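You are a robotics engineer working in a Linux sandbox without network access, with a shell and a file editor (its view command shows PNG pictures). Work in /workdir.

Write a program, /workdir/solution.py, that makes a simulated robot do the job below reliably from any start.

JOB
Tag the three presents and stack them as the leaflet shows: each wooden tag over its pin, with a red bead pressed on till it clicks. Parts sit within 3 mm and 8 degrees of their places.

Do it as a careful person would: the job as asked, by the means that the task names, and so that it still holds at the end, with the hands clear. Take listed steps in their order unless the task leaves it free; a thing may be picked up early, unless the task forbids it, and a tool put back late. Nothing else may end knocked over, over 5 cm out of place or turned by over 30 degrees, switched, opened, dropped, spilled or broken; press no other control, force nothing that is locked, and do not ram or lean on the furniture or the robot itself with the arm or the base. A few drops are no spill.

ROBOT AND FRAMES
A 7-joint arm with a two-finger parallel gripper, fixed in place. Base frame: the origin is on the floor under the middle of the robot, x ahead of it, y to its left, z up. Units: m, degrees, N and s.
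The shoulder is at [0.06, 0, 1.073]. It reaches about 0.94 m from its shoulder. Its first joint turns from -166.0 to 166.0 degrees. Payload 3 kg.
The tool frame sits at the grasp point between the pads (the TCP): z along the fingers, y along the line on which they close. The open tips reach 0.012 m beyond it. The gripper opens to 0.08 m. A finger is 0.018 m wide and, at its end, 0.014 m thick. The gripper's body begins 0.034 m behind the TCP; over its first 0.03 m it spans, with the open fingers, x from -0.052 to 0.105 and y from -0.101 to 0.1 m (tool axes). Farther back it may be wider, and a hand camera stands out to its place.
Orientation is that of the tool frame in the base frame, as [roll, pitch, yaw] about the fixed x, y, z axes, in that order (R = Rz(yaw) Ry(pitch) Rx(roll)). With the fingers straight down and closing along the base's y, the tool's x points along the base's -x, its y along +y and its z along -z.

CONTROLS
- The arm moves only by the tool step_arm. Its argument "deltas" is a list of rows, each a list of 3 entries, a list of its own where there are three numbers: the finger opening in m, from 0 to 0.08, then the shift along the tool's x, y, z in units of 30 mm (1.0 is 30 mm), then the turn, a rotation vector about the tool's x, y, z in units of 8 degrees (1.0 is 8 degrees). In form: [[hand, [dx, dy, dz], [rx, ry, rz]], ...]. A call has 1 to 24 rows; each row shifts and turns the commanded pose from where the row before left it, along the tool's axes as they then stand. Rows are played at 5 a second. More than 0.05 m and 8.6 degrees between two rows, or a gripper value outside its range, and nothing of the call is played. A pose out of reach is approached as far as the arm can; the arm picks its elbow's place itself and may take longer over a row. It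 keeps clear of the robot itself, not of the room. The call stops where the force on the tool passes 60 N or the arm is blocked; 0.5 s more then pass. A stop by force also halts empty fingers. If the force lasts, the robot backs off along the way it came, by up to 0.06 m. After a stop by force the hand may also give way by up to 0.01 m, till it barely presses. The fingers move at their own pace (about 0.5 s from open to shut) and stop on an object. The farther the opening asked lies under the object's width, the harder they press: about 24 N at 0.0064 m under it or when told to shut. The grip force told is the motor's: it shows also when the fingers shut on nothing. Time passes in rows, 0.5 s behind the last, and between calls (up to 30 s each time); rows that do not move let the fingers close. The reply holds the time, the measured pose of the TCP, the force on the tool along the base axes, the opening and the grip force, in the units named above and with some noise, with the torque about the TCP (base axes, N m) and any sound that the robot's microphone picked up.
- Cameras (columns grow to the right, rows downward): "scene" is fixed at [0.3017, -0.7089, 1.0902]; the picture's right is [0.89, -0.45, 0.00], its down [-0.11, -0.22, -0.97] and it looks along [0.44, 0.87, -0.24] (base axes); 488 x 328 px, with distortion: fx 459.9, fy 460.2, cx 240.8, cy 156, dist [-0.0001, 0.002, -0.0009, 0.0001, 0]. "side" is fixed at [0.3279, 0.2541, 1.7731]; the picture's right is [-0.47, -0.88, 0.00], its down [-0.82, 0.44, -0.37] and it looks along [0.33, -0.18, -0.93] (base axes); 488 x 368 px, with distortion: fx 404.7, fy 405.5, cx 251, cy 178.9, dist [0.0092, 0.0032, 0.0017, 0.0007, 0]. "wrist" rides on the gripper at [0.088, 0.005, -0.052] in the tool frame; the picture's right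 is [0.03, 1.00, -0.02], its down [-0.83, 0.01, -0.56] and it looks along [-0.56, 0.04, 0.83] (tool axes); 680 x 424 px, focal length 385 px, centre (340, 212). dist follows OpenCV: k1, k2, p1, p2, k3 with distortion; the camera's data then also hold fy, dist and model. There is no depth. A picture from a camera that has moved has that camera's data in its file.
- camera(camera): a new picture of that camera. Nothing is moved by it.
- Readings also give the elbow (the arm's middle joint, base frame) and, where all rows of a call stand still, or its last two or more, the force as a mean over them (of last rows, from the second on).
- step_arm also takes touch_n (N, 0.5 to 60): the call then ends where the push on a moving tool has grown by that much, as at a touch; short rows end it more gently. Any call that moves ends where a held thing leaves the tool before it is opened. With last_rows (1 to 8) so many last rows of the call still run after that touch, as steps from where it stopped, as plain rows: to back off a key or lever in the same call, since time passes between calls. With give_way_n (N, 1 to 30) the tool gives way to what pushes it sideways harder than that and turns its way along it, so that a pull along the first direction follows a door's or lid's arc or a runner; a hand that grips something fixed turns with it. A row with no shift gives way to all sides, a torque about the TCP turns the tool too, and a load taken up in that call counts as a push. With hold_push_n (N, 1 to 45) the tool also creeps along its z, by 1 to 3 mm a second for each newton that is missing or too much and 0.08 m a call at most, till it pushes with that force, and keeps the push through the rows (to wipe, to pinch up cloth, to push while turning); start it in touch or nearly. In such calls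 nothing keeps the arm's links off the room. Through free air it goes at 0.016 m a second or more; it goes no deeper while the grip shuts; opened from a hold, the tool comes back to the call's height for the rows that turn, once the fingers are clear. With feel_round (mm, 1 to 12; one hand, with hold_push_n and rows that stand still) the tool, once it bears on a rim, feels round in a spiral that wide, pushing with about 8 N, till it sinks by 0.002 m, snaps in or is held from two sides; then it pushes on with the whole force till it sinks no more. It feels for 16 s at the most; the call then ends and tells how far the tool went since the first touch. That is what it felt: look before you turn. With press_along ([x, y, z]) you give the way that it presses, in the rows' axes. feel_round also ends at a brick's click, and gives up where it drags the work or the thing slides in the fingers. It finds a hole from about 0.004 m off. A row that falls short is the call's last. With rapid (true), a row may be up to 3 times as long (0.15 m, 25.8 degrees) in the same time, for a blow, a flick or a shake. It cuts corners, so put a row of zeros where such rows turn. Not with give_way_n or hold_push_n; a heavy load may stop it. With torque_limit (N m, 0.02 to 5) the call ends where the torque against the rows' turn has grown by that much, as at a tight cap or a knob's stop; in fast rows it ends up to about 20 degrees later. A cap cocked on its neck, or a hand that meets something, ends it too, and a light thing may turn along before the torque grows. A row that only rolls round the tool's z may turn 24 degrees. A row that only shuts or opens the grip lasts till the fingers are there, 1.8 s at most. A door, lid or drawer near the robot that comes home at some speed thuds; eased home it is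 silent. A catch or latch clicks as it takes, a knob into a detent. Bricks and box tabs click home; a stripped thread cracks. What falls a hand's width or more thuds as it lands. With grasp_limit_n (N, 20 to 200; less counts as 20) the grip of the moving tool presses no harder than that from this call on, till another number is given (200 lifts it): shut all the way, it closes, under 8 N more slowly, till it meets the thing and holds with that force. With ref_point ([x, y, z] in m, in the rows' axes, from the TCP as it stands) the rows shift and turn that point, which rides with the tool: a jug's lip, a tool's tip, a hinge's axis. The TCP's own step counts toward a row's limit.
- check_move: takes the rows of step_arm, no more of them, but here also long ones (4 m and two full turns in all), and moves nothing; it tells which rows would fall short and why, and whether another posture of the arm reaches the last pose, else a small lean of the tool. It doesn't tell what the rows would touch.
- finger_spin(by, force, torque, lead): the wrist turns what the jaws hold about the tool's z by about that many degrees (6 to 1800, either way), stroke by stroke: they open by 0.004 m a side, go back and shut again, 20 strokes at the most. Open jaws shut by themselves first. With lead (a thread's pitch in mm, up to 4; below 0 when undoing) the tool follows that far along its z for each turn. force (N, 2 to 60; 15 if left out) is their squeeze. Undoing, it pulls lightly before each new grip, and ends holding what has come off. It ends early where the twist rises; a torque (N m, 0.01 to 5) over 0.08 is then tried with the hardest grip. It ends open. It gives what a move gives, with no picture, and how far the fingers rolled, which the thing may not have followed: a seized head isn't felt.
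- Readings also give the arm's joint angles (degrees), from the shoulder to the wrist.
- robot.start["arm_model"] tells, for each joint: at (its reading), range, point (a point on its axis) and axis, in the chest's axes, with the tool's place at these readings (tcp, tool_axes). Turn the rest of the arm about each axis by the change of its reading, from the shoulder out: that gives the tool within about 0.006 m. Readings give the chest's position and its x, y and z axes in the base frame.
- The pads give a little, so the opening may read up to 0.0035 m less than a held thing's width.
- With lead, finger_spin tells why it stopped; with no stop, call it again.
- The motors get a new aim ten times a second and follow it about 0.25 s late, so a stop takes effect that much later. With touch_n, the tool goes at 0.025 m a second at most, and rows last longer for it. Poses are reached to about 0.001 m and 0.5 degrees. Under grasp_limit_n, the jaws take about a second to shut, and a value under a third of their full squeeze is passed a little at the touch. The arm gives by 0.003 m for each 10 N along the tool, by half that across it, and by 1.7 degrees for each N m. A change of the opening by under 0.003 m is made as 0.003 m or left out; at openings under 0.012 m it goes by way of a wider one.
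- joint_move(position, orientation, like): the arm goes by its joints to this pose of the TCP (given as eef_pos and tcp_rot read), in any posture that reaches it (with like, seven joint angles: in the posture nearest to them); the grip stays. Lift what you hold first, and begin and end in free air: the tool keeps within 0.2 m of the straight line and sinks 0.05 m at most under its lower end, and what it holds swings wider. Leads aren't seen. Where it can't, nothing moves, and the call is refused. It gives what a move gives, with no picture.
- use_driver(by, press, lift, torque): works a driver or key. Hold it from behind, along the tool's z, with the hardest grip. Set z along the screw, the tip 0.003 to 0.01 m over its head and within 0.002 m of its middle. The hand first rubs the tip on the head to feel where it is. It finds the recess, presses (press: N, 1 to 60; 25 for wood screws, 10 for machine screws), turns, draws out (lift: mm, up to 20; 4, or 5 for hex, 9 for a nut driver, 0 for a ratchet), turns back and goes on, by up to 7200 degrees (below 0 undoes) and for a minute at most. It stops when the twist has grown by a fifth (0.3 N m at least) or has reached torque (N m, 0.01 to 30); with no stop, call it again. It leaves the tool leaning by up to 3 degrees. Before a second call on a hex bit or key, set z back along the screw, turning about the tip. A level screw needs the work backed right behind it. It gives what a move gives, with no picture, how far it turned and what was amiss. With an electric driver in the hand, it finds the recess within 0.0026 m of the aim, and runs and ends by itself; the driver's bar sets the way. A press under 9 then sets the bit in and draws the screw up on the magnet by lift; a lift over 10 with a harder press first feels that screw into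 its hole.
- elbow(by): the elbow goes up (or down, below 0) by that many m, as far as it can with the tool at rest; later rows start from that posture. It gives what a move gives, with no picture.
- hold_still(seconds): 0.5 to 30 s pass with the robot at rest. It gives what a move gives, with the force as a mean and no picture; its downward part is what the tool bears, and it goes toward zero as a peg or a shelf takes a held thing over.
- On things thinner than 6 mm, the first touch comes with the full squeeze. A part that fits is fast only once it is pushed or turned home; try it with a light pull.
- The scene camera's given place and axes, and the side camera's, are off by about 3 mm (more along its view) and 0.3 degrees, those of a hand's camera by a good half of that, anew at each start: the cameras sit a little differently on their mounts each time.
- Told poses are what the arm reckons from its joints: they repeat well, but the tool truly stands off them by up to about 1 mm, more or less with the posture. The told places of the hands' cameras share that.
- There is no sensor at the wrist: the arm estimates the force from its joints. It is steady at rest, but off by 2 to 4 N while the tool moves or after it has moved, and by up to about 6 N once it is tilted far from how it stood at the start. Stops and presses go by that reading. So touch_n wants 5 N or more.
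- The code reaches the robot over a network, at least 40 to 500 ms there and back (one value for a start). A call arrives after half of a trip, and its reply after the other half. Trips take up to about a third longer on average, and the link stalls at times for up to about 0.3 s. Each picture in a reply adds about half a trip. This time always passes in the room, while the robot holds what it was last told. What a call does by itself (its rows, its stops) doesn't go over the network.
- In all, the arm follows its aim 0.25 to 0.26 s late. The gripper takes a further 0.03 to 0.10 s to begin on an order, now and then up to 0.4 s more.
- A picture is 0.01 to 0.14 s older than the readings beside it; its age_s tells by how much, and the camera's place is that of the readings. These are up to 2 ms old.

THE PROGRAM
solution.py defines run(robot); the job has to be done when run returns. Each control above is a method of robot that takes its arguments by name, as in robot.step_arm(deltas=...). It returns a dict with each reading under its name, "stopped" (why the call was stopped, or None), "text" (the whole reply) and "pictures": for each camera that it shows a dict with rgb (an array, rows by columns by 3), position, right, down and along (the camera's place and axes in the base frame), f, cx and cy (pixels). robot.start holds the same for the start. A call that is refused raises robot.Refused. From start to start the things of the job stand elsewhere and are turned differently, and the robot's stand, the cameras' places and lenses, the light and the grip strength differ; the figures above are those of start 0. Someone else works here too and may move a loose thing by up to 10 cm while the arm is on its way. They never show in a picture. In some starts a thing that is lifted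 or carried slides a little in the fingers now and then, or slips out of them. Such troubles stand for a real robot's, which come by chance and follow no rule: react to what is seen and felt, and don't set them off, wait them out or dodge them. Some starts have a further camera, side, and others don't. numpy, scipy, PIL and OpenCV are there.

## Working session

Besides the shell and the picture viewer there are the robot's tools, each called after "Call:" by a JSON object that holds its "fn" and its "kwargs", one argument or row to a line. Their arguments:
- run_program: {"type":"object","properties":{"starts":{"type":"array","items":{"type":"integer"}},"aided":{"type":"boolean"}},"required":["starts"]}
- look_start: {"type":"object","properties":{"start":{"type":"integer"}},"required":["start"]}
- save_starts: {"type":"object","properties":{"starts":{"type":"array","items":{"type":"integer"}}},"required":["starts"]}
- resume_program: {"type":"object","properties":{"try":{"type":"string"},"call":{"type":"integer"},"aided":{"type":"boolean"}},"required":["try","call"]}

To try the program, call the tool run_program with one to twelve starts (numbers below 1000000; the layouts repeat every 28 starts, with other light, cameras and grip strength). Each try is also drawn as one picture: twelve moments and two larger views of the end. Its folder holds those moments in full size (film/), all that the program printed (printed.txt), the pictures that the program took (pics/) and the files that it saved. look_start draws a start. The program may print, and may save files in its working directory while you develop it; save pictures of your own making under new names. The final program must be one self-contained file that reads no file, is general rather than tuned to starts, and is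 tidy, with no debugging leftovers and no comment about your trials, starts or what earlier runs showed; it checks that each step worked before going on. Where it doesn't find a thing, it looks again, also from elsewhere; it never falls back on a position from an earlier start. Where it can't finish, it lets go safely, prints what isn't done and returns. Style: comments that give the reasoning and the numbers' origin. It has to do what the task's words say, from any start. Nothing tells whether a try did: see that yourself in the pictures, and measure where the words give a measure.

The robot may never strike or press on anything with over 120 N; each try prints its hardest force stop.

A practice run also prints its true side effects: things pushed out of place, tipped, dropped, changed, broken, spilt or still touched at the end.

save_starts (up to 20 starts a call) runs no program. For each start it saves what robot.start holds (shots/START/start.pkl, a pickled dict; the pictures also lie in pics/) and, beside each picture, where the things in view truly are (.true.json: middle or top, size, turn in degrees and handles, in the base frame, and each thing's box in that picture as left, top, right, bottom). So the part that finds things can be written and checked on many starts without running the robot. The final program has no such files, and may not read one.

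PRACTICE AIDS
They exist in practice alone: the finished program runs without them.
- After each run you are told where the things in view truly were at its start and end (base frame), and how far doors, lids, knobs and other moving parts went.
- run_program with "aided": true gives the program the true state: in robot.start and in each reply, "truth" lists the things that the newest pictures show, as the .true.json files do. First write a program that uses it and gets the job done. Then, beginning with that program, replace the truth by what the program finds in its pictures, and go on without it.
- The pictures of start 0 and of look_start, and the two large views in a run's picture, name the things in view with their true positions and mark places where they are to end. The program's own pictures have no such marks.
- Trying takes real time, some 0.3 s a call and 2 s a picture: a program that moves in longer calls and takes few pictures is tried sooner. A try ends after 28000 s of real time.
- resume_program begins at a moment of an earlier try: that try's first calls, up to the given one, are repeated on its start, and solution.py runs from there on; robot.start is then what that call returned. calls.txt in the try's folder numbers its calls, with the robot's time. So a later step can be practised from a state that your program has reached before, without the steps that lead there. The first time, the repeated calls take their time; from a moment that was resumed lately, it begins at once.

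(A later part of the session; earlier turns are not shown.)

```bash
cd /workdir/dev; cat p/30_vision.py; cut -c1-200 p/20_outlines.py | head -30
```

```text
# ---------------------------------------------------------------- the parts

class Part:
    """A thing of the job: the edges by which it is known, and where it was last seen.

    Its measures are nominal mm, of which each is `mm` metres long in this kit.
    An edge sample has a point, a tangent and a direction across the edge. If it
    is `signed`, the colour mix `channel` falls in that direction; else any
    contrast will do. `faces` are the two normals that decide whether it shows.
    """
    base = None                 # the part that it is to sit on
    seat = np.zeros(3)          # where on that
    placed = False              # whether it has been seen there
    SLACK = 20, 20, 20, 10, 10, 10      # how freely a fit may shift (mm) and turn it
    SURE_SCORE = 0.85           # from this share of matched edges on, no better fit is sought
    TURNS = [(0, 0, 0)]         # the ways in which it may be turned when it is put in place

    def __init__(self, name, low, high, channel):
        self.name = name
        self.low, self.high = np.array(low, float), np.array(high, float)
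        self.channel = np.array(channel, np.float32)
        self.mm = 0.96 * MM     # kits come a few percent under nominal; this is measured later
        self.frame = None
        self.samples = []

    def add_edge(self, a, b, across, faces, signed, spacing, radius=0.0):
        count = max(1, round(norm(b - a) / spacing))
        for share in (np.arange(count) + 0.5) / count:
            self.samples.append((a + (b - a) * share, unit(b - a), across, *faces, signed, radius))

    def add_loop(self, corners, spacing):
        corners = np.c_[corners, np.zeros(len(corners))]
        for a, b in zip(corners, np.roll(corners, -1, 0)):
            self.add_edge(a, b, unit(np.cross(b - a, UP)), (UP, UP), True, spacing)

    def finish(self, inset, outset):
        (self.points, self.tangents, self.across, self.face_a, self.face_b,
         self.signed, self.radius) = (np.array(column) for column in zip(*self.samples))
        # The signed edges of the top face are the pattern that is searched for, and colours
        # are sampled on both sides of them.
        self.pattern = self.signed & (self.face_a[:, 2] > 0.9)
        marks, across = self.points[self.pattern], self.across[self.pattern]
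        self.patches = marks - across * inset, marks + across * outset

    def edges(self, eye):
        """Point, tangent, way across and signedness of the edges seen from `eye`."""
        sight = unit(eye - self.points)
        a, b = (sight * self.face_a).sum(1), (sight * self.face_b).sum(1)
        # Marks need a face that isn't seen edge-on; a rounded edge counts only as outline.
        shown = np.where(self.signed, a > 0.25, a * b < 0)
        out = unit(np.cross(self.tangents, sight))
        out *= np.sign((out * self.across).sum(1))[:, None]
        points = self.points + out * self.radius[:, None]
        return points[shown], self.tangents[shown], self.across[shown], self.signed[shown]

    def at(self, points):
        return apply(self.frame, np.asarray(points) * self.mm)

    def middle(self):
        return self.at((self.low + self.high) / 2)

    def body(self):
        return Block(self.frame, self.low * self.mm, self.high * self.mm)

    def blocks(self):
        return [self.body()]

    def goal(self, turn=(0, 0, 0)):
        return self.base.frame @ pose(self.seat * self.mm, rot(turn))

    def error(self, point=(0, 0, 0)):
        """How far a point of it is from its goal: sideways, in height, and the part's angle."""
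        shift = apply(inv(self.goal()), self.at(point)) - np.multiply(point, self.mm)
        return np.array([norm(shift[:2]), abs(shift[2]), apart(self.goal(), self.frame)[1]])

    def in_place(self, lenience=1.0):
        return all(self.error((self.low + self.high) / 2) < np.array(self.TOLERANCE) * lenience)


class Present(Part):
    """A box with a pin where its two ribbons cross; its origin is the middle of its top."""
    HEIGHT, ROUNDING, PIN_HEIGHT, RIBBON = 45.0, 2.2, 12.6, 7.6
    STEP, YAW_STEP, MIN_SCORE = 2.2 * MM, 4, 0.62
    TOLERANCE = 1.6 * MM, 2 * MM, 2.5

    def __init__(self, name, size, pin, channel, colours_fit):
        half = np.array([size[0], size[1], self.HEIGHT]) / 2
        middle = -UP * half[2]
        super().__init__(name, middle - half, middle + half, channel)
        self.pin = np.array([*pin, 0.0])
        self.colours_fit = colours_fit
        axes = np.eye(3)
        for i, j, si, sj in itertools.product(range(3), range(3), (-1, 1), (-1, 1)):
            if i == j:
                continue
            k = 3 - i - j
            face, side, run = si * axes[i], sj * axes[j], axes[k] * (half[k] - 2)
            if i < j:
                core = middle + face * (half[i] - self.ROUNDING) + side * (half[j] - self.ROUNDING)
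                self.add_edge(core - run, core + run, unit(face + side), (face, side),
                              False, 3.0, self.ROUNDING)
            if j < 2 and face[2] >= 0:
                ribbon = self.RIBBON if i == 2 else self.RIBBON - 0.5
                line = middle + face * (half[i] + 0.1) + axes[j] * pin[j] + side * ribbon / 2
                stretches = [(-run, run)]
                if i == 2:
                    gap = self.RIBBON / 2 + 1
                    stretches = [(-run, axes[k] * (pin[k] - gap)), (axes[k] * (pin[k] + gap), run)]
                for a, b in stretches:
                    self.add_edge(line + a, line + b, side, (face, face), True, 2.0)
        self.finish(4, 5)

    def blocks(self):
        low, high = self.pin - (2, 2, 0), self.pin + (2, 2, self.PIN_HEIGHT)
        return [self.body(), Block(self.frame, low * self.mm, high * self.mm)]

    def grasps(self):
        # With the tips 20 mm deep, the shanks stay above a neighbour of the same height.
        return [grasp for along in (0, -20, 20, -40, 40)
                for grasp in grasps_at(np.array([0, along, -20]) * MM, 2 * self.high[0] * self.mm,
                                       (-90, 90), (10, 20, 30, 40), abs(along) / 25, rolls=(7, 14))]

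    def pin_grasps(self, height=1.5, width=3):
        return list(grasps_at(self.pin * self.mm + UP * height * MM, width * self.mm,
                              range(0, 360, 15), (15, 25, 35, 45), 8.0, kind="pin"))


class Tag(Part):
    """A flat cut-out; its origin is the middle of its hole, on the upper face."""
    THICKNESS = 3.1
    STEP, YAW_STEP, MIN_SCORE, SURE_SCORE = 1.1 * MM, 4, 0.72, 0.95
    TOLERANCE = 1.9 * MM, 2 * MM, 4.5       # the hole has 1 mm of play round the pin,
    # with which it also goes on a little askew.
    TURNS = [(0, 0, 0), (5, 0, 0), (-5, 0, 0), (0, 3, 0), (0, -3, 0), (0, 6, 0), (0, -6, 0)]

    def __init__(self, name, outlines, handles):
        loops = [np.array(loop.split(), float).reshape(-1, 2) / 10 for loop in outlines.split(";")]
        super().__init__(name, [*loops[0].min(0), -self.THICKNESS], [*loops[0].max(0), 0],
                         (1.0, 0.0, -0.6))
        self.handles = []       # middle and width of what an 18 mm pad meets at each handle's y
        for y in handles:
            x = loops[0][np.abs(loops[0][:, 1] - y) < 9.5, 0]
            self.handles.append((np.array([(x.min() + x.max()) / 2, y, -self.THICKNESS]), np.ptp(x)))
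        for loop in loops:
            self.add_loop(loop, 1.0)
        self.finish(0.8, 1.5)

    def edges(self, eye):
        # The cut sides are burnt black, so a side that faces the eye is always darker than
        # the top. Behind the other edges there may be anything.
        sight = unit(eye - self.points)
        return self.points, self.tangents, self.across, (sight * self.across).sum(1) > 0.1

    def grasps(self):
        # The camera goes on the hole's side, so that it sees hole and pin together.
        grasps = []
        for rank, (point, width) in enumerate(self.handles):
            point, width = point * self.mm, width * self.mm
            grasps += grasps_at(point - UP * 3 * MM, width, (-90,), (10, 20, 30), rank / 5,
                                shifts=(2, 4, 6))
            grasps += grasps_at(point + UP * 0.6 * MM, width, (-90,), (5, 10), 3 + rank / 5,
                                kind="flat")
        return grasps

    @staticmethod
    def colours_fit(wood, _):
        return wood[0] > 1.1 * wood[2]


class Bead(Part):
    """A ball with a flat, bored foot; its origin is the ball's centre."""
    RADIUS, FOOT = 9.0, 7.2
    CLICK_WAY = 1.5             # it slides freely on its pin but for this last stretch
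    STEP, YAW_STEP, MIN_SCORE = 1.8 * MM, 360, 0.55
    TOLERANCE = 2 * MM, 3 * MM, 360
    TURNS = [(0, 0, yaw) for yaw in range(0, 360, 30)]
    SLACK = 20, 20, 1, 0.001, 0.001, 0.001      # its outline tells little of its distance

    def __init__(self):
        r = self.RADIUS
        super().__init__("red bead", (-r, -r, -self.FOOT), (r, r, r), (0.5, -0.7, -0.3))
        angles = np.linspace(0, 2 * np.pi, 60, endpoint=False)
        self.circle = np.c_[np.cos(angles), np.sin(angles)]
        self.add_loop(self.circle * r, 1.0)
        self.finish(3, 6)
        self.clicked = False

    def edges(self, eye):
        sight = unit(eye)
        first = unit(np.cross(sight, (0.6, 0.8, 0.0)))
        out = self.circle @ np.array([first, np.cross(sight, first)])
        sine = self.RADIUS / norm(eye)
        rim = self.RADIUS * (out * np.sqrt(max(1 - sine ** 2, 0)) + sight * sine)
        # In the hand's shadow it may be duller than the paper behind it: any contrast will do.
        return rim, np.cross(sight, out), out, np.zeros(len(out), bool)

    def grasps(self):
        # The higher grasp clears a tag that lies beside it.
        return [grasp for height, cost in ((2, 0), (4, 2))
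                for grasp in grasps_at(UP * (height * MM - self.FOOT * self.mm),
                                       2 * self.RADIUS * self.mm, range(0, 360, 30), (15, 30, 40), cost)]

    @staticmethod
    def colours_fit(ball, _):
        return ball[0] > 1.6 * ball[1]


class Board(Part):
    """The grey work board, darker than the table; its origin is the middle of its top."""
    STEP, YAW_STEP = 6 * MM, 2
    # What stands on it, as middle (x, y), size (x, y) and height, from pictures of the kit:
    # three blocks for the tags and three studs for the beads.
    FITTINGS = ((336, 60, 18, 50, 8), (251, 60, 12, 50, 8), (176.5, 60, 18, 50, 8),
                (321, -65, 4, 4, 6), (255, -65, 4, 4, 6), (190, -65, 4, 4, 6))

    def __init__(self):
        super().__init__("board", (-380, -145, -9), (380, 145, 0), (-0.5, -0.3, -0.2))
        self.add_loop(np.array([(-1, -1), (1, -1), (1, 1), (-1, 1)]) * self.high[:2], 6.0)
        self.finish(15, 15)

    def fittings(self):
        return [Block(self.frame @ pose(np.array([x, y, 0]) * self.mm),
                      *np.array([(-a / 2, -b / 2, 0), (a / 2, b / 2, height)]) * self.mm)
                for x, y, a, b, height in self.FITTINGS]

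    @staticmethod
    def colours_fit(board, table):
        return table.sum() > board.sum()


def make_kit():
    """The parts, with their sizes and places as the leaflet's view from above shows them."""
    brown = Present("brown present", (250, 150), (-78, 18), (0.7, -1.0, 0.3),
                    lambda ribbon, paper: ribbon[0] > 1.4 * ribbon[1] and paper[0] > paper[2])
    green = Present("green present", (54, 130), (0, 44), (0.4, 0.3, 0.3),
                    lambda ribbon, paper: ribbon[0] > 1.3 * paper[0] and paper[1] > paper[0])
    starry = Present("starry present", (54, 115), (0, 37), (-0.4, -0.3, -0.3),
                     lambda ribbon, paper: paper[0] > 1.3 * ribbon[0] and ribbon[1] > ribbon[0])
    for present, x in ((green, 3), (starry, 90)):
        present.base, present.seat = brown, np.array([x, 0, Present.HEIGHT])
    # A tag's handles lie where its sides are near parallel and have no notch to catch a pad.
    tags = [Tag("reindeer tag", REINDEER_OUTLINE, (-41, -36, -46)),
            Tag("nutcracker tag", NUTCRACKER_OUTLINE, (-40, -32, -48, -13)),
            Tag("candy cane tag", CANDY_OUTLINE, (-15, -12))]
    presents = [brown, green, starry]
    beads = [Bead() for _ in presents]
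    for present, tag, bead in zip(presents, tags, beads):
        tag.base, tag.seat = present, present.pin + UP * Tag.THICKNESS
        bead.base, bead.seat = present, tag.seat + UP * Bead.FOOT
    return presents, tags, beads


# ---------------------------------------------------------------- the tags' outlines
# Traced from close pictures, upright as on the leaflet: x y pairs in 0.1 mm from the middle of
# the hole. The outer loop comes first, then the cut-outs; the wood is always on the left.

REINDEER_OUTLINE = """
    43 -538 55 -536 70 -528 95 -503 106 -481 119 -432 119 -406 116 -384 104 -353 102 -336 101
    -316 110 -263 111 -233 104 -204 96 -157 96 -125 100 -116 107 -110 135 -103 151 -93 162 -83
    180 -53 189 -10 188 -2 179 -3 126 -16 111 -23 80 -44 67 -42 64 -35 122 -5 196 30 244 59 267
    80 279 97 293 128 295 167 290 193 279 225 269 232 260 229 262 217 277 187 277 162 274 137
    268 120 261 111 254 109 249 115 252 138 250 156 240 195 219 229 210 239 202 240 196 236 196
    228 211 212 223 187 229 164 232 148 232 122 228 98 220 80 210 73 207 73 204 77 201 113 182
    165 165 188 157 189 152 185 153 178 166 156 178 120 185 87 183 68 179 56 170 45 163 42 155
    40 150 44 147 76 141 99 134 114 129 118 125 118 120 114 121 107 129 87 129 45 122 29 107 18
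    72 5 65 4 60 14 61 34 56 61 45 81 35 87 28 82 36 59 35 46 30 39 2 47 -14 46 -32 40 -37 43
    -35 66 -37 71 -45 73 -50 69 -56 60 -61 31 -65 25 -80 37 -88 49 -93 60 -96 79 -95 94 -90 112
    -71 149 -70 158 -75 164 -83 163 -93 152 -106 130 -114 99 -118 58 -125 61 -152 89 -164 114
    -172 139 -174 174 -171 208 -161 250 -160 265 -166 270 -172 270 -181 258 -189 218 -191 198
    -192 146 -179 90 -185 88 -201 99 -212 113 -216 127 -218 153 -202 196 -203 205 -211 208 -222
    199 -235 149 -240 147 -254 170 -260 197 -260 219 -267 222 -270 217 -270 209 -263 169 -252
    135 -242 116 -230 100 -200 68 -161 48 -154 42 -155 20 -152 2 -142 -31 -135 -44 -116 -67 -97
    -74 -85 -85 -85 -97 -96 -109 -138 -138 -142 -154 -142 -165 -137 -175 -119 -200 -104 -205 -75
    -207 -67 -216 -69 -231 -78 -267 -97 -304 -120 -329 -153 -349 -170 -369 -173 -387 -173 -410
    -170 -427 -159 -457 -137 -487 -114 -507 -96 -519 -67 -533 -42 -541 -7 -546 34 -543; -17 -14
    -20 -6 -22 6 -13 18 -6 21 5 21 18 15 21 6 22 -1 14 -18 -1 -23"""
NUTCRACKER_OUTLINE = """
    86 -839 93 -830 95 -812 92 -799 85 -789 73 -786 52 -786 46 -779 55 -773 79 -774 82 -771 81
    -732 84 -701 75 -679 76 -653 82 -592 89 -582 103 -575 107 -569 111 -549 128 -529 134 -514
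    134 -483 138 -438 133 -329 141 -314 141 -301 135 -278 123 -268 56 -265 52 -260 51 -254 54
    -245 61 -238 58 -220 71 -208 76 -198 68 -171 69 -159 75 -150 70 -136 77 -55 68 -42 37 -39 33
    -37 34 -33 45 -16 47 -2 44 15 33 34 25 39 15 44 -9 47 -33 37 -45 17 -47 7 -47 -12 -35 -36
```

```bash
cd /workdir/dev; cat p/40_view.py p/50_arm.py
```

```text
# ---------------------------------------------------------------- pictures

GAMMA = 2.2


class Optics:
    """What holds for all wrist pictures of one run."""

    def __init__(self):
        self.correction = np.eye(4)     # from the camera's told pose to its true one


class View:
    """A picture of the wrist camera, with where camera and fingers were."""

    def __init__(self, picture, tool, opening, optics):
        self.rgb = np.asarray(picture["rgb"])
        axes = np.c_[picture["right"], picture["down"], picture["along"]]
        self.told = pose(picture["position"], Rotation.from_matrix(axes).as_matrix())
        self.f = float(picture["f"])
        self.centre = np.array([picture["cx"], picture["cy"]]) - 0.5    # as a pixel index
        self.size = np.array(self.rgb.shape[1::-1])
        self.tool, self.optics = tool, optics
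        self.arm_error = np.zeros(3)
        self.in_the_way = finger_blocks(tool, opening, grow=3)

    @property
    def camera(self):
        return shifted(self.told @ self.optics.correction, self.arm_error)

    def project(self, points):
        local = apply(inv(self.camera), points)
        return self.f * local[..., :2] / np.maximum(local[..., 2:], 1e-4) + self.centre

    def shows(self, points, blocks=()):
        pixels, eye = self.project(points), self.camera[:3, 3]
        shown = ((pixels > 4) & (pixels < self.size - 5)).all(-1)
        for block in (*self.in_the_way, *blocks):
            shown &= ~block.hides(eye, points)
        return shown

    def colours(self, pixels):
        rows_columns = np.moveaxis(pixels[..., ::-1], -1, 0)
        planes = [ndimage.map_coordinates(self.rgb[..., k], rows_columns, np.float32,
                                          order=1, mode="nearest") for k in range(3)]
        return np.stack(planes, -1)


def match_edges(view, part, frame, reach, blocks):
    """Look for each of the part's edges within `reach` pixels across it.

    Gives, for all edges in sight: where they are in space, how many pixels they move
    for each m of shift, how far off they were found, if they were, and which of the
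    part's axes they run along.
    """
    camera = view.camera
    points, tangents, across, signed = part.edges(apply(inv(frame), camera[:3, 3]) / part.mm)
    points = apply(frame, points * part.mm)
    shown = view.shows(points, blocks)
    points, signed, axis = points[shown], signed[shown], np.abs(tangents[shown]).argmax(1)
    tangents, across = tangents[shown] @ frame[:3, :3].T, across[shown] @ frame[:3, :3].T
    pixels = view.project(points)
    along = unit(view.project(points + tangents * 1e-4) - pixels)
    normal = along[:, ::-1] * (1, -1)
    normal *= np.sign((normal * (view.project(points + across * 1e-4) - pixels)).sum(1))[:, None]

    steps = np.arange(-reach - 2.0, reach + 2.01, 0.5)
    line = pixels[:, None] + normal[:, None] * steps[:, None]
    profile = sum(view.colours(line + along[:, None] * k) for k in (-1, 0, 1)) / 3
    # Blur mixes light, not grey values: with the gamma left in, edges shift to their dark side.
    grey = profile.max(1).mean(1)[:, None] + 3
    light = (profile / grey[..., None]) ** GAMMA * grey[..., None] / GAMMA
    slope = 2 * ndimage.gaussian_filter1d(light, 1.4, axis=1, order=1, mode="nearest")
    strength = np.maximum(signed[:, None] * (-slope @ part.channel),
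                          (1 - signed[:, None]) * norm(slope) / np.sqrt(3))
    before, middle, after = strength[:, :-2], strength[:, 1:-1], strength[:, 2:]
    # The threshold lies over the grain and over the soft shadows of the hand.
    floor = 1.0 + 0.01 * grey
    peaks = np.where((middle >= before) & (middle > after) & (middle > floor), middle, 0)
    merit = np.sqrt(peaks) * np.exp(-0.5 * (steps[1:-1] / reach) ** 2)
    best = np.arange(len(points)), merit.argmax(1)
    bend = np.minimum(before[best] - 2 * middle[best] + after[best], -1e-6)
    offset = steps[1:-1][best[1]] + 0.25 * (before[best] - after[best]) / bend
    found = merit[best] > 0

    local = apply(inv(camera), points)
    pull = np.c_[normal, -(normal * local[:, :2]).sum(1) / local[:, 2]] * view.f / local[:, 2:]
    telling = found | (grey[:, 0] > 25)         # in black shadow, a missing edge says nothing
    return [each[telling] for each in
            (points, pull @ camera[:3, :3].T, np.where(found, offset, 0), found, axis)]


class Fit:
    """A fitted pose, from `seen` edge samples along each axis of which `matched` match."""

    def __init__(self, frame, matched, seen):
        self.frame, self.count = frame, seen.sum()
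        self.evidence = 3 * matched.sum() - 2 * seen.sum()      # a miss counts as two matches
        # A box that has slid along itself still matches its long edges: the worst axis counts.
        self.score = min((matched / np.maximum(seen, 1))[seen >= min(12, seen.max())])


def fit_part(views, part, frame, slack, reaches=(8, 5, 3, 2, 2), blocks=(), calibrate=False):
    """Fit a part's pose to its edges in the views, by robust Gauss-Newton steps.

    `slack` tells how far the pose may differ from `frame` (three shifts in mm and
    three turns in degrees, base axes). With `calibrate`, the camera's mounting and
    the part's size are fitted too, and each view may be off by the arm's own error.
    """
    optics, prior = views[0].optics, frame
    spread = np.r_[np.array(slack[:3]) * MM, slack[3:]]
    if calibrate:
        # The robot's data: mounting off by 2 mm (more along the view) and 0.2 degrees;
        # tool poses off by up to 1 mm, though much alike nearby. Sizes differ by some percent.
        spread = np.r_[spread, 0.05, np.array([2, 2, 3]) * MM, [0.2] * 3,
                       [0.15 * MM] * 3 * len(views)]
    for reach in reaches:
        normal, gradient = np.diag(spread ** -2.0), np.zeros(len(spread))
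        gradient[:6] = np.r_[prior[:3, 3] - frame[:3, 3], rot_vector(prior @ inv(frame))]
        if calibrate:
            gradient[7:] = -np.r_[optics.correction[:3, 3], rot_vector(optics.correction),
                                  np.ravel([view.arm_error for view in views])]
        gradient /= spread ** 2
        matched, seen = np.zeros(3), np.zeros(3)
        for k, view in enumerate(views):
            points, pull, offset, found, axis = match_edges(view, part, frame, reach, blocks)
            arm = points - frame[:3, 3]
            rows = np.zeros((len(points), len(spread)))
            rows[:, :6] = np.c_[pull, np.radians(np.cross(arm, pull))]
            if calibrate:
                axes, eye = view.camera[:3, :3], view.camera[:3, 3]
                rows[:, 6:13] = np.c_[(pull * arm).sum(1), -pull @ axes,
                                      -np.radians(np.cross(points - eye, pull)) @ axes]
                rows[:, 13 + 3 * k:16 + 3 * k] = -pull
            weight = found / (1 + (offset / (0.3 * reach + 0.3)) ** 2) ** 2
            normal += rows.T @ (rows * weight[:, None])
            gradient += rows.T @ (offset * weight)
            close = np.abs(offset) < 1.1 + 0.4 * MM * norm(pull)    # grain, and the model's error
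            matched += np.bincount(axis, found & close, 3)
            seen += np.bincount(axis, minlength=3)
        step = np.linalg.solve(normal, gradient)
        frame = pose(frame[:3, 3] + step[:3], rot(step[3:6]) @ frame[:3, :3])
        if calibrate:
            part.mm *= 1 + step[6]
            optics.correction = optics.correction @ pose(step[7:10], rot(step[10:13]))
            for view, shift in zip(views, step[13:].reshape(-1, 3)):
                view.arm_error = view.arm_error + shift
    return Fit(frame, matched, seen)


def pattern_colours(view, part, frame, blocks):
    """The colours on the two sides of the part's pattern; None if that is hidden."""
    patches = [apply(frame, patch * part.mm) for patch in part.patches]
    sides = [view.colours(view.project(points))[view.shows(points, blocks)] for points in patches]
    return [np.median(side, 0) for side in sides] if min(map(len, sides)) >= 8 else None


def edge_field(picture, channel, blur):
    """Which way a colour mix falls at each pixel, as x + iy; of length near 1 at any clear
    edge, so that shadows and exposure don't count."""
    mix = picture @ channel / (ndimage.gaussian_filter(picture.mean(2), 2 * blur) + 15)
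    slope = blur * (ndimage.gaussian_filter(mix, blur, order=(0, 1))
                    + 1j * ndimage.gaussian_filter(mix, blur, order=(1, 0)))
    return -slope / (np.abs(slope) + 0.03)


def poses_near(view, part, frame):
    """The poses within about 15 mm and 25 degrees of `frame` that best suit the picture.

    Matching each edge to its nearest goes wrong on a fretted outline from 2 mm off. So poses
    are drawn at random round the best so far, ever closer, in an ever sharper picture.
    """
    points, tangents, across, signed = part.edges(apply(inv(frame), view.camera[:3, 3]) / part.mm)
    chosen = np.flatnonzero(view.shows(apply(frame, points * part.mm)))
    if len(chosen) < 10:
        return []
    chosen = chosen[::len(chosen) // 120 + 1]
    signed = signed[chosen] | isinstance(part, Tag)     # blurred, wood is lighter than its rim
    marks = apply(frame, np.array([points, points + tangents, points + across])[:, chosen] * part.mm)
    here, ahead, beyond = view.project(marks) @ (1, 1j)
    quarter_turn = 1j * np.sign(((beyond - here) * np.conj(ahead - here)).imag)
    centre = marks[0].mean(0)
    pixel = norm(centre - view.camera[:3, 3]) / view.f
    random, best = np.random.default_rng(0), np.zeros((1, 6))
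    for stage, blur in enumerate(np.array([3, 2, 1.5, 1.2, 1, 0.7, 0.5]) * MM):
        spread = np.array([7 * MM] * 3 + [12] * 3) * 0.6 ** stage
        changes = np.vstack([best, random.choice(best, 2000) + random.normal(0, spread, (2000, 6))])
        turns = Rotation.from_rotvec(-changes[:, 3:], degrees=True).as_matrix()
        here, ahead = view.project((marks[:2, None] - centre) @ turns + centre + changes[:, None, :3])
        column, row = np.moveaxis(np.clip(np.rint(here), 0, view.size - 1).astype(int), -1, 0)
        agreement = (edge_field(view.rgb, part.channel, max(0.8, blur / pixel))[row, column]
                     * np.conj(unit(ahead - here) @ (1, 1j) * quarter_turn)).real
        score = np.where(signed, agreement, np.abs(agreement)).mean(1)
        best = changes[np.argsort(-score)[:30]]
    return [pose(centre + change[:3], rot(change[3:])) @ pose(-centre) @ frame for change in best[:3]]


def search_part(views, part, plane, reach, keep, blocks=(), yaw_range=180):
    """The best places for a part's top pattern on a plane, within `reach` (x, y) of its origin.

    Several views agree only on what does lie in the plane, not on the leaflet's drawings.
    """
    marks = part.points[part.pattern, :2] @ (1, 1j) * part.mm / part.STEP
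    across = part.across[part.pattern, :2] @ (1, 1j)
    sizes = [fft.next_fast_len(int(2 * (r / part.STEP + np.abs(marks).max())) + 2) for r in reach]
    x, y = np.meshgrid(*((np.arange(size) - size // 2) * part.STEP for size in sizes))
    points = apply(plane, np.stack([x, y, np.zeros_like(x)], -1))
    field, cover = 0, 0
    for view in views:
        valid = cv2.resize(view.shows(points[::4, ::4], blocks).astype(np.uint8), sizes)
        field += valid * edge_field(view.colours(view.project(points)), part.channel, 1)
        cover += valid
    field = fft.fft2((field / np.maximum(cover, 1)).astype(np.complex64))
    best, best_yaw = np.zeros(x.shape, np.float32), np.zeros(x.shape)
    for yaw in range(-yaw_range, yaw_range, part.YAW_STEP):
        turn = np.exp(1j * np.radians(yaw))
        cells = np.round(marks * turn)
        pattern = np.zeros(x.shape, np.complex64)
        np.add.at(pattern, (cells.imag.astype(int), cells.real.astype(int)), across * turn)
        score = fft.ifft2(field * np.conj(fft.fft2(pattern))).real / len(marks)
        best_yaw[score > best] = yaw
        best = np.maximum(best, score)
    best *= (np.abs(x) <= reach[0]) & (np.abs(y) <= reach[1])
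    peaks = np.argwhere((best == ndimage.maximum_filter(best, 7)) & (best > 0.05))
    peaks = sorted(map(tuple, peaks), key=lambda cell: -best[cell])[:keep]
    return [plane @ level_pose((x[cell], y[cell], 0), best_yaw[cell]) for cell in peaks]


# ---------------------------------------------------------------- the arm

class Arm:
    """Moves to absolute poses. The robot's rows add to its last aim, so that is tracked."""

    def __init__(self, robot):
        self.robot = robot
        self.optics = Optics()
        self.opening = WIDE
        self.clicks = 0
        self.read(robot.start)
        self.aim = self.tool
        first = View(robot.start["pictures"]["wrist"], self.tool, WIDE, self.optics)
        self.mount = inv(self.tool) @ first.told

    def read(self, reply):
        self.tool = pose(reply["eef_pos"],
                         Rotation.from_euler("xyz", reply["tcp_rot"], degrees=True).as_matrix())
        self.joints = reply["joint angles"]
        self.width = reply["gripper_width"]
        self.force = np.array(reply.get("mean force", reply["force"]))
        self.clicks += any(word in str(reply.get("heard")) for word in ("snap", "click"))

    def move(self, *targets, stride=0.04, rest=0, **options):
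        """Go straight through the poses, `stride` m a row; tells why it stopped, if it did."""
        rows = []
        for target in targets:
            start = self.aim
            way, turn = target[:3, 3] - start[:3, 3], rot_vector(inv(start) @ target)
            count = int(max(norm(way) / stride, norm(turn) / 8)) + 1
            for k in range(count):
                step = way / count @ start[:3, :3] @ rot(turn * k / count)
                rows.append([self.opening, (step / 0.03).tolist(), (turn / count / 8).tolist()])
            self.aim = target
        rows += [[self.opening, [0, 0, 0], [0, 0, 0]]] * rest
        for first in range(0, len(rows), 24):
            reply = self.robot.step_arm(deltas=rows[first:first + 24], **options)
            self.read(reply)
            if reply["stopped"]:
                self.aim = self.tool
                return reply["stopped"]
        return None

    def rise(self, height):
        return self.move(shifted(self.aim, UP * height), stride=0.015)

    def sink(self, depth, stride=4 * MM, force=8):
        """Go down till `depth` or a touch. The force reading drifts by up to 4 N on the way."""
        return self.move(shifted(self.aim, -UP * depth), stride=stride, touch_n=force)

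    def settle(self, target, aside, point=(0, 0, 0), above=1.5 * MM):
        """Bring a point of the tool frame to within `aside` and `above` of where it is at `target`.

        The joints stick until they are about 1 mm off, so each correction takes a new run-up.
        """
        run_up = 2.5 * MM * (UP + np.cross(UP, outward(target[:3, 3])))
        self.aim, aim = self.tool, target
        for step in range(6):
            stopped = self.move(*[shifted(aim, run_up)] * 2, aim, stride=0.01, rest=1)
            error = apply(target, point) - apply(self.tool, point)
            trace("settle", step, error * 1e3)
            if stopped or max(norm(error[:2]) - aside, abs(error[2]) - above) < step * 0.06 * MM:
                break
            aim = shifted(aim, 0.8 * error)
        self.aim = self.tool
        return stopped

    def lift_elbow(self):
        """Over many moves the elbow wanders to one side, which costs reach and steadiness."""
        if abs(self.joints[2]) > 20 and abs(twist_of(self.tool) - TWIST_MIDDLE) < 145:
            self.read(self.robot.elbow(by=0.2))
            self.aim = self.tool

    def grip(self, opening):
        self.opening = float(np.clip(opening, 0, WIDE))
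        self.move(rest=2)

    def look(self):
        picture = self.robot.camera(camera="wrist")["pictures"]["wrist"]
        return View(picture, self.tool, self.width, self.optics)

    def sweep(self, target):
        """Poses on an arc round the base to `target`; the hand never turns across its stop."""
        now = twist_of(self.tool, -self.joints[6])
        then = twist_of(target, now)
        # Swinging the elbow lets the hand go some degrees past 180 from the middle of its
        # range, which saves a whole turn for a small correction.
        if abs(then - now) > 25 or abs(then - TWIST_MIDDLE) > 188:
            then = twist_of(target)
        start, end = ([azimuth(tool[:3, 3]), radius_of(tool[:3, 3]), tool[2, 3], twist,
                       *lean_of(tool)] for tool, twist in ((self.tool, now), (target, then)))
        change = np.subtract(end, start)
        way = norm([np.radians(change[0]) * max(start[1], end[1]), *change[1:3]])
        turn = norm([change[0] + change[3], *change[4:]])
        count = int(max(way / 0.036, turn / 7.5)) + 2
        return [hand_pose(polar(*k[:3]), k[0] + k[3], k[4:]) for k in np.linspace(start, end, count)]

    def view_pose(self, point, distance, heading):
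        """An upright pose with `point` in the middle of what the fingers leave of the picture."""
        tool = hand_pose((0, 0, 0), heading)
        tool = shifted(tool, point - apply(tool @ self.mount, np.array([0, -0.08, 1]) * distance))
        while spare_reach(tool) < 0.02 and radius_of(tool[:3, 3]) > 0.5:
            tool = shifted(tool, -0.01 * outward(tool[:3, 3]))
        return shifted(tool, outward(tool[:3, 3]) * max(0, 0.33 - radius_of(tool[:3, 3])))
```

```bash
cd /workdir/dev; cat p/60_scene.py
```

```text
# ---------------------------------------------------------------- the scene

class Scene:
    """What is known of the things on the table, and what follows from it for the hand."""

    def __init__(self):
        self.presents, self.tags, self.beads = make_kit()
        self.parts = self.presents + self.tags + self.beads     # in the leaflet's order
        self.brown = self.presents[0]
        self.board = Board()

    def load_of(self, part):
        """The part and all that sits on it."""
        riders = [rider for rider in self.parts if rider.base is part and rider.placed]
        return [part] + [each for rider in riders for each in self.load_of(rider)]

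    def update(self, part, frame):
        for rider in self.load_of(part)[1:]:
            rider.frame = frame @ inv(part.frame) @ rider.frame
        part.frame = frame

    def blocks(self, but=()):
        return [block for part in self.parts if part.frame is not None and part not in but
                for block in part.blocks()]

    def obstacles(self, but=()):
        if self.board.frame is None:
            return self.blocks(but)
        table = Block(self.board.frame, (-2, -2, -0.1), (2, 2, self.board.low[2] * self.board.mm))
        return [table, self.board.body(), *self.board.fittings(), *self.blocks(but)]

    def levels_near(self, part, point, reach):
        """The heights of the tops that show from above round `point`."""
        ticks = np.linspace(-reach, reach, 13)
        grid = point + np.array(list(itertools.product(ticks, ticks, [0])))
        tops = [np.where(block.beside(grid) < 0, block.top, 0)
                for block in self.obstacles(self.load_of(part))]
        return np.unique(np.max(tops, 0))

    # ------------------------------------------------------------ seeing

    def best_fit(self, part, view, guesses):
        fits = []
        for guess in guesses:
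            # What sits on the part hides the same edges wherever the part is.
            known = part.frame
            self.update(part, guess)
            blocks = self.blocks([part])
            self.update(part, known)
            # A pose that may tilt from the first can go astray; one that may not can get stuck.
            untilted = fit_part([view], part, guess, np.multiply(part.SLACK, (1, 1, 1, 1e-3, 1e-3, 1)),
                                (8, 6, 4, 3), blocks).frame
            fit = max((fit_part([view], part, start, part.SLACK, reaches, blocks) for start, reaches
                       in ((untilted, (3, 3, 2, 2)), (guess, (12, 8, 8, 5, 5, 3, 3, 2)))),
                      key=lambda fit: fit.evidence)
            colours = pattern_colours(view, part, fit.frame, blocks)
            # An outline alone is believed only where the part was expected.
            own = part.colours_fit(*colours) if colours else guess is known
            trace(part.name, "fit", fit.score, fit.count, fit.frame, own, colours and np.int32(colours).tolist()) if (fit.score < .85 or not own or fit.count < 20 if guess is known else fit.score > .7) else 0
            if own and fit.count >= 20 and fit.score >= part.MIN_SCORE:
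                fits.append(fit)
        return max(fits, key=lambda fit: fit.evidence, default=None)

    def search(self, part, view, centre, reach, levels):
        """The best fit of a part that lies, turned any way, on one of the levels."""
        guesses = []
        for level in levels:
            plane = level_pose((*centre[:2], level - part.low[2] * part.mm), azimuth(centre))
            guesses += search_part([view], part, plane, (reach, reach), 4,
                                   self.blocks(self.load_of(part)))
        return self.best_fit(part, view, guesses)

    def measure(self, part, view, in_hand=False):
        """Update a part that is within 2 cm of where it should be; tells whether it is."""
        fit = self.best_fit(part, view, [part.frame])
        if fit is None or fit.score < part.SURE_SCORE:
            fit = self.best_fit(part, view, [part.frame, *poses_near(view, part, part.frame)])
        if fit is not None:
            self.update(part, fit.frame if in_hand else self.at_rest(part, view, fit))
            trace(part.name, "is", fit.score, fit.count, part.frame)
        return fit is not None

    def confirm(self, part, view):
        """Measure a part; where it is hidden, what sits on it shows that it hasn't moved."""
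        fits = ((self.best_fit(rider, view, [rider.frame]), rider) for rider in self.load_of(part)[1:])
        return self.measure(part, view) or any(
            fit and apart(fit.frame, rider.frame)[0] < 2.5 * MM for fit, rider in fits)

    def at_rest(self, part, view, fit):
        """Sharpen a fit by what is known of things at rest, as far as the picture bears it out.

        One picture tells little about a part's height or the last degrees of its tilt, and a
        small piece of a part tells little about its turn.
        """
        blocks = self.blocks([part])
        position, slack = fit.frame[:3, 3], np.minimum(part.SLACK, (5, 5, 2, 0.001, 0.001, 5))
        height, yaw = position[2], yaw_of(fit.frame)
        level = fit_part([view], part, level_pose(position, yaw), slack, (5, 3, 2), blocks)
        unmoved = fit_part([view], part, part.frame, np.minimum(slack, (1, 1, 0.2, 1, 1, 0.05)),
                           (4, 3, 2), blocks)
        if tilt_of(part.frame) < 0.01 and unmoved.evidence > fit.evidence - 6 - 0.15 * fit.count:
            position, yaw = unmoved.frame[:3, 3], yaw_of(unmoved.frame)
            height, slack = position[2], np.minimum(slack, (1, 1, 0.001, 1, 1, 0.001))
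        elif tilt_of(fit.frame) > 2.5 and level.evidence < fit.evidence - 6 - 0.05 * fit.count:
            return fit.frame
        *aside, above = position - part.goal()[:3, 3] if part.base else (1, 1, 1)
        if isinstance(part, Bead):
            heights = self.levels_near(part, position, 2 * MM) + Bead.FOOT * part.mm
            if norm(aside) < 5 * MM:
                heights = [part.goal()[2, 3] + (not part.clicked) * Bead.CLICK_WAY * part.mm]
            height, slack[2] = min(heights, key=lambda z: abs(z - position[2])), 0.001
        elif norm(aside) < 6 * MM and abs(above) < 3.5 * MM:
            height, slack[2] = part.goal()[2, 3], 0.001
        ray = position - view.camera[:3, 3]
        frame = level_pose(position + ray * (height - position[2]) / ray[2], yaw)
        return fit_part([view], part, frame, slack, (3, 2, 2), blocks).frame

    # ------------------------------------------------------------ planning

    def trespass(self, tool):
        """How far the hand reaches out of the work area, where unknown things may stand."""
        if self.board.frame is None:
            return 0.0
        points = apply(tool, np.array([(0, -100, -40), (0, 100, -40), (110, 0, -50)]) * MM)
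        outside = [block.beside(points) - 0.06 for block in self.blocks()]
        return max(0.0, np.min([self.board.body().beside(points) - 0.04, *outside], 0).max())

    def room_under(self, tool, openings, part):
        """How far the hand could sink while its fingers are round `part`, at all these openings."""
        fingers = np.vstack([finger_points(opening) for opening in openings])
        others = self.obstacles(self.load_of(part))
        wrist = wrist_of(tool)[None] - UP * 0.07        # the arm is about 12 cm thick there
        return min(clearance(apply(tool, fingers), others, 1.5 * MM),
                   clearance(apply(tool, HAND_POINTS), others, 5 * MM) - 1 * MM,
                   clearance(wrist, others, 0.06))

    def effort(self, tool, openings, part, may_stay_up=0.0):
        """The cost of a pose for taking or leaving a part; infinite if it can't be had."""
        twist = abs(twist_of(tool) - TWIST_MIDDLE)
        # Beyond the wrist's range the elbow has to swing, which costs reach.
        spare = spare_reach(tool) - (12 if twist > 155 else 6) * MM
        if spare < 0:
            return np.inf
        lacking = max(0.0, -self.room_under(tool, openings, part))
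        if lacking > may_stay_up:
            return np.inf
        return (twist / 400 + max(0, twist - 140) / 20 + max(0, 1 - spare / 0.015)
                + self.trespass(tool) / 0.02 + (lacking / (4.5 * MM)) ** 3)

    def leaving_effort(self, part, goal, held, width):
        # A tag that is threaded on its pin may slide down the rest of the way.
        may_stay_up = (8 if isinstance(part, Tag) else 1) * MM
        return self.effort(goal @ held, [width + RELEASE], part, may_stay_up) + tilt_of(goal) / 3

    def best_grasp(self, part, grasps, goals=None):
        """The cheapest grasp with which the part can be taken, and left at one of the goals."""
        best, least = None, np.inf
        own = [block for each in self.load_of(part) for block in each.blocks()]
        for grasp in sorted(grasps, key=lambda grasp: grasp.cost):
            if grasp.cost >= least:
                break
            tool = part.frame @ grasp.pose
            if spare_reach(tool) < 0 or clearance(apply(tool, HAND_POINTS), own, 5 * MM) < 1 * MM:
                continue
            cost = grasp.cost + self.effort(tool, (grasp.opening, grasp.width), part,
                                            1.5 * MM if grasp.kind == "flat" else 0)
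            if goals and cost < least:
                cost += min(self.leaving_effort(part, goal, grasp.held, grasp.width) for goal in goals)
            if cost < least:
                best, least = grasp._replace(cost=cost), cost
        return best

    def free_place(self, part, held, width):
        """The nearest pose on the board where a held part can be left and easily taken again."""
        board, others = self.board.body(), self.blocks(self.load_of(part)) + self.board.fittings()
        outline = Block(np.eye(4), part.low * part.mm, part.high * part.mm).surface(0.015)
        places = []
        for x, y, turn in itertools.product(range(-340, 341, 20), range(-120, 121, 20),
                                            (0, -25, 25, -50, 50)):
            place = level_pose(self.board.at((x, y, -part.low[2])), yaw_of(part.frame) + turn)
            if 0.4 < radius_of(place[:3, 3]) < 0.76:
                places.append((apart(place, part.frame)[0] + abs(turn) * MM, place))
        for _, place in sorted(places, key=lambda entry: entry[0]):
            points = apply(place, outline)
            if (board.beside(points).max() < -5 * MM and clearance(points, others, 0.025) > 0
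                    and self.leaving_effort(part, place, held, width) < np.inf):
                return place
        return None

    def room_wanted(self, parts):
        """Where the hand has to be to take those of the parts that the stack is in the way of."""
        points, stack = [np.zeros((0, 3))], self.brown.frame
        for part in parts:
            if self.brown.body().beside(part.middle()) > 0:
                hampered = self.best_grasp(part, part.grasps())
                self.update(self.brown, shifted(stack, -UP))
                free = self.best_grasp(part, part.grasps())
                self.update(self.brown, stack)
                if free and (hampered is None or hampered.cost > free.cost + 4):
                    hand = np.vstack([HAND_POINTS, finger_points(free.opening)])
                    points.append(apply(part.frame @ free.pose, hand))
        return np.vstack(points)

    def awkwardness(self, frame, wanted):
        """By how much the brown present, if at `frame`, is out of the place for work (else < 0).

        Tags and beads go on with an upright hand, which reaches 0.79 m; pressing on a pin that
        overhangs the board would tip the stack; and the `wanted` points have to be free.
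        """
        pins = np.array([present.seat + present.pin for present in self.presents])
        handles = pins + [tag.handles[0][0] for tag in self.tags]
        spots = apply(frame, np.vstack([pins, handles]) * self.brown.mm)
        wanted = apply(self.brown.frame @ inv(frame), wanted)
        gaps = [block.beside(wanted[wanted[:, 2] < block.top + 2 * MM]).min(initial=np.inf)
                for part in self.load_of(self.brown) for block in part.blocks()]
        return max(radius_of(spots).max() - 0.79, self.board.body().beside(spots[:3]).max() + 0.01,
                   6 * MM - min(gaps))

    def best_pull(self, wanted):
        """The shortest free way to draw the brown present by its pin into a place for work."""
        brown, board = self.brown, self.board.body()
        others = self.blocks(self.load_of(brown)) + self.board.fittings()
        outline = apply(inv(brown.frame), brown.body().surface(0.015))
        # Other things stand from about 5 cm beyond the board's edge.
        overhang = max(0.03, board.beside(apply(brown.frame, outline)).max())
        pulls = []
        for direction in range(0, 360, 15):
            step, frame, overlap = rot(UP * direction) @ (5 * MM, 0, 0), brown.frame, 0.0
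            for count in range(1, 37):
                # A dragged box turns like one whose friction acts at its corners.
                pin = apply(frame, brown.pin * brown.mm)
                lever = pin - frame[:3, 3]
                turn = np.cross(lever, step) / (norm(brown.high * brown.mm) ** 2 + lever @ lever)
                frame = pose(pin + step, rot(np.degrees(turn))) @ pose(-pin) @ frame
                points = apply(frame, outline)
                overlap += sum(max(0, 5 * MM - block.beside(points).min()) for block in others)
                overlap += max(0, board.beside(points).max() - overhang)
                left = max(0.0, self.awkwardness(frame, wanted) + 0.012)
                pulls.append((count * 5 * MM + 3 * overlap + 10 * left, count * step))
        return min(pulls, key=lambda entry: entry[0])[1]
```

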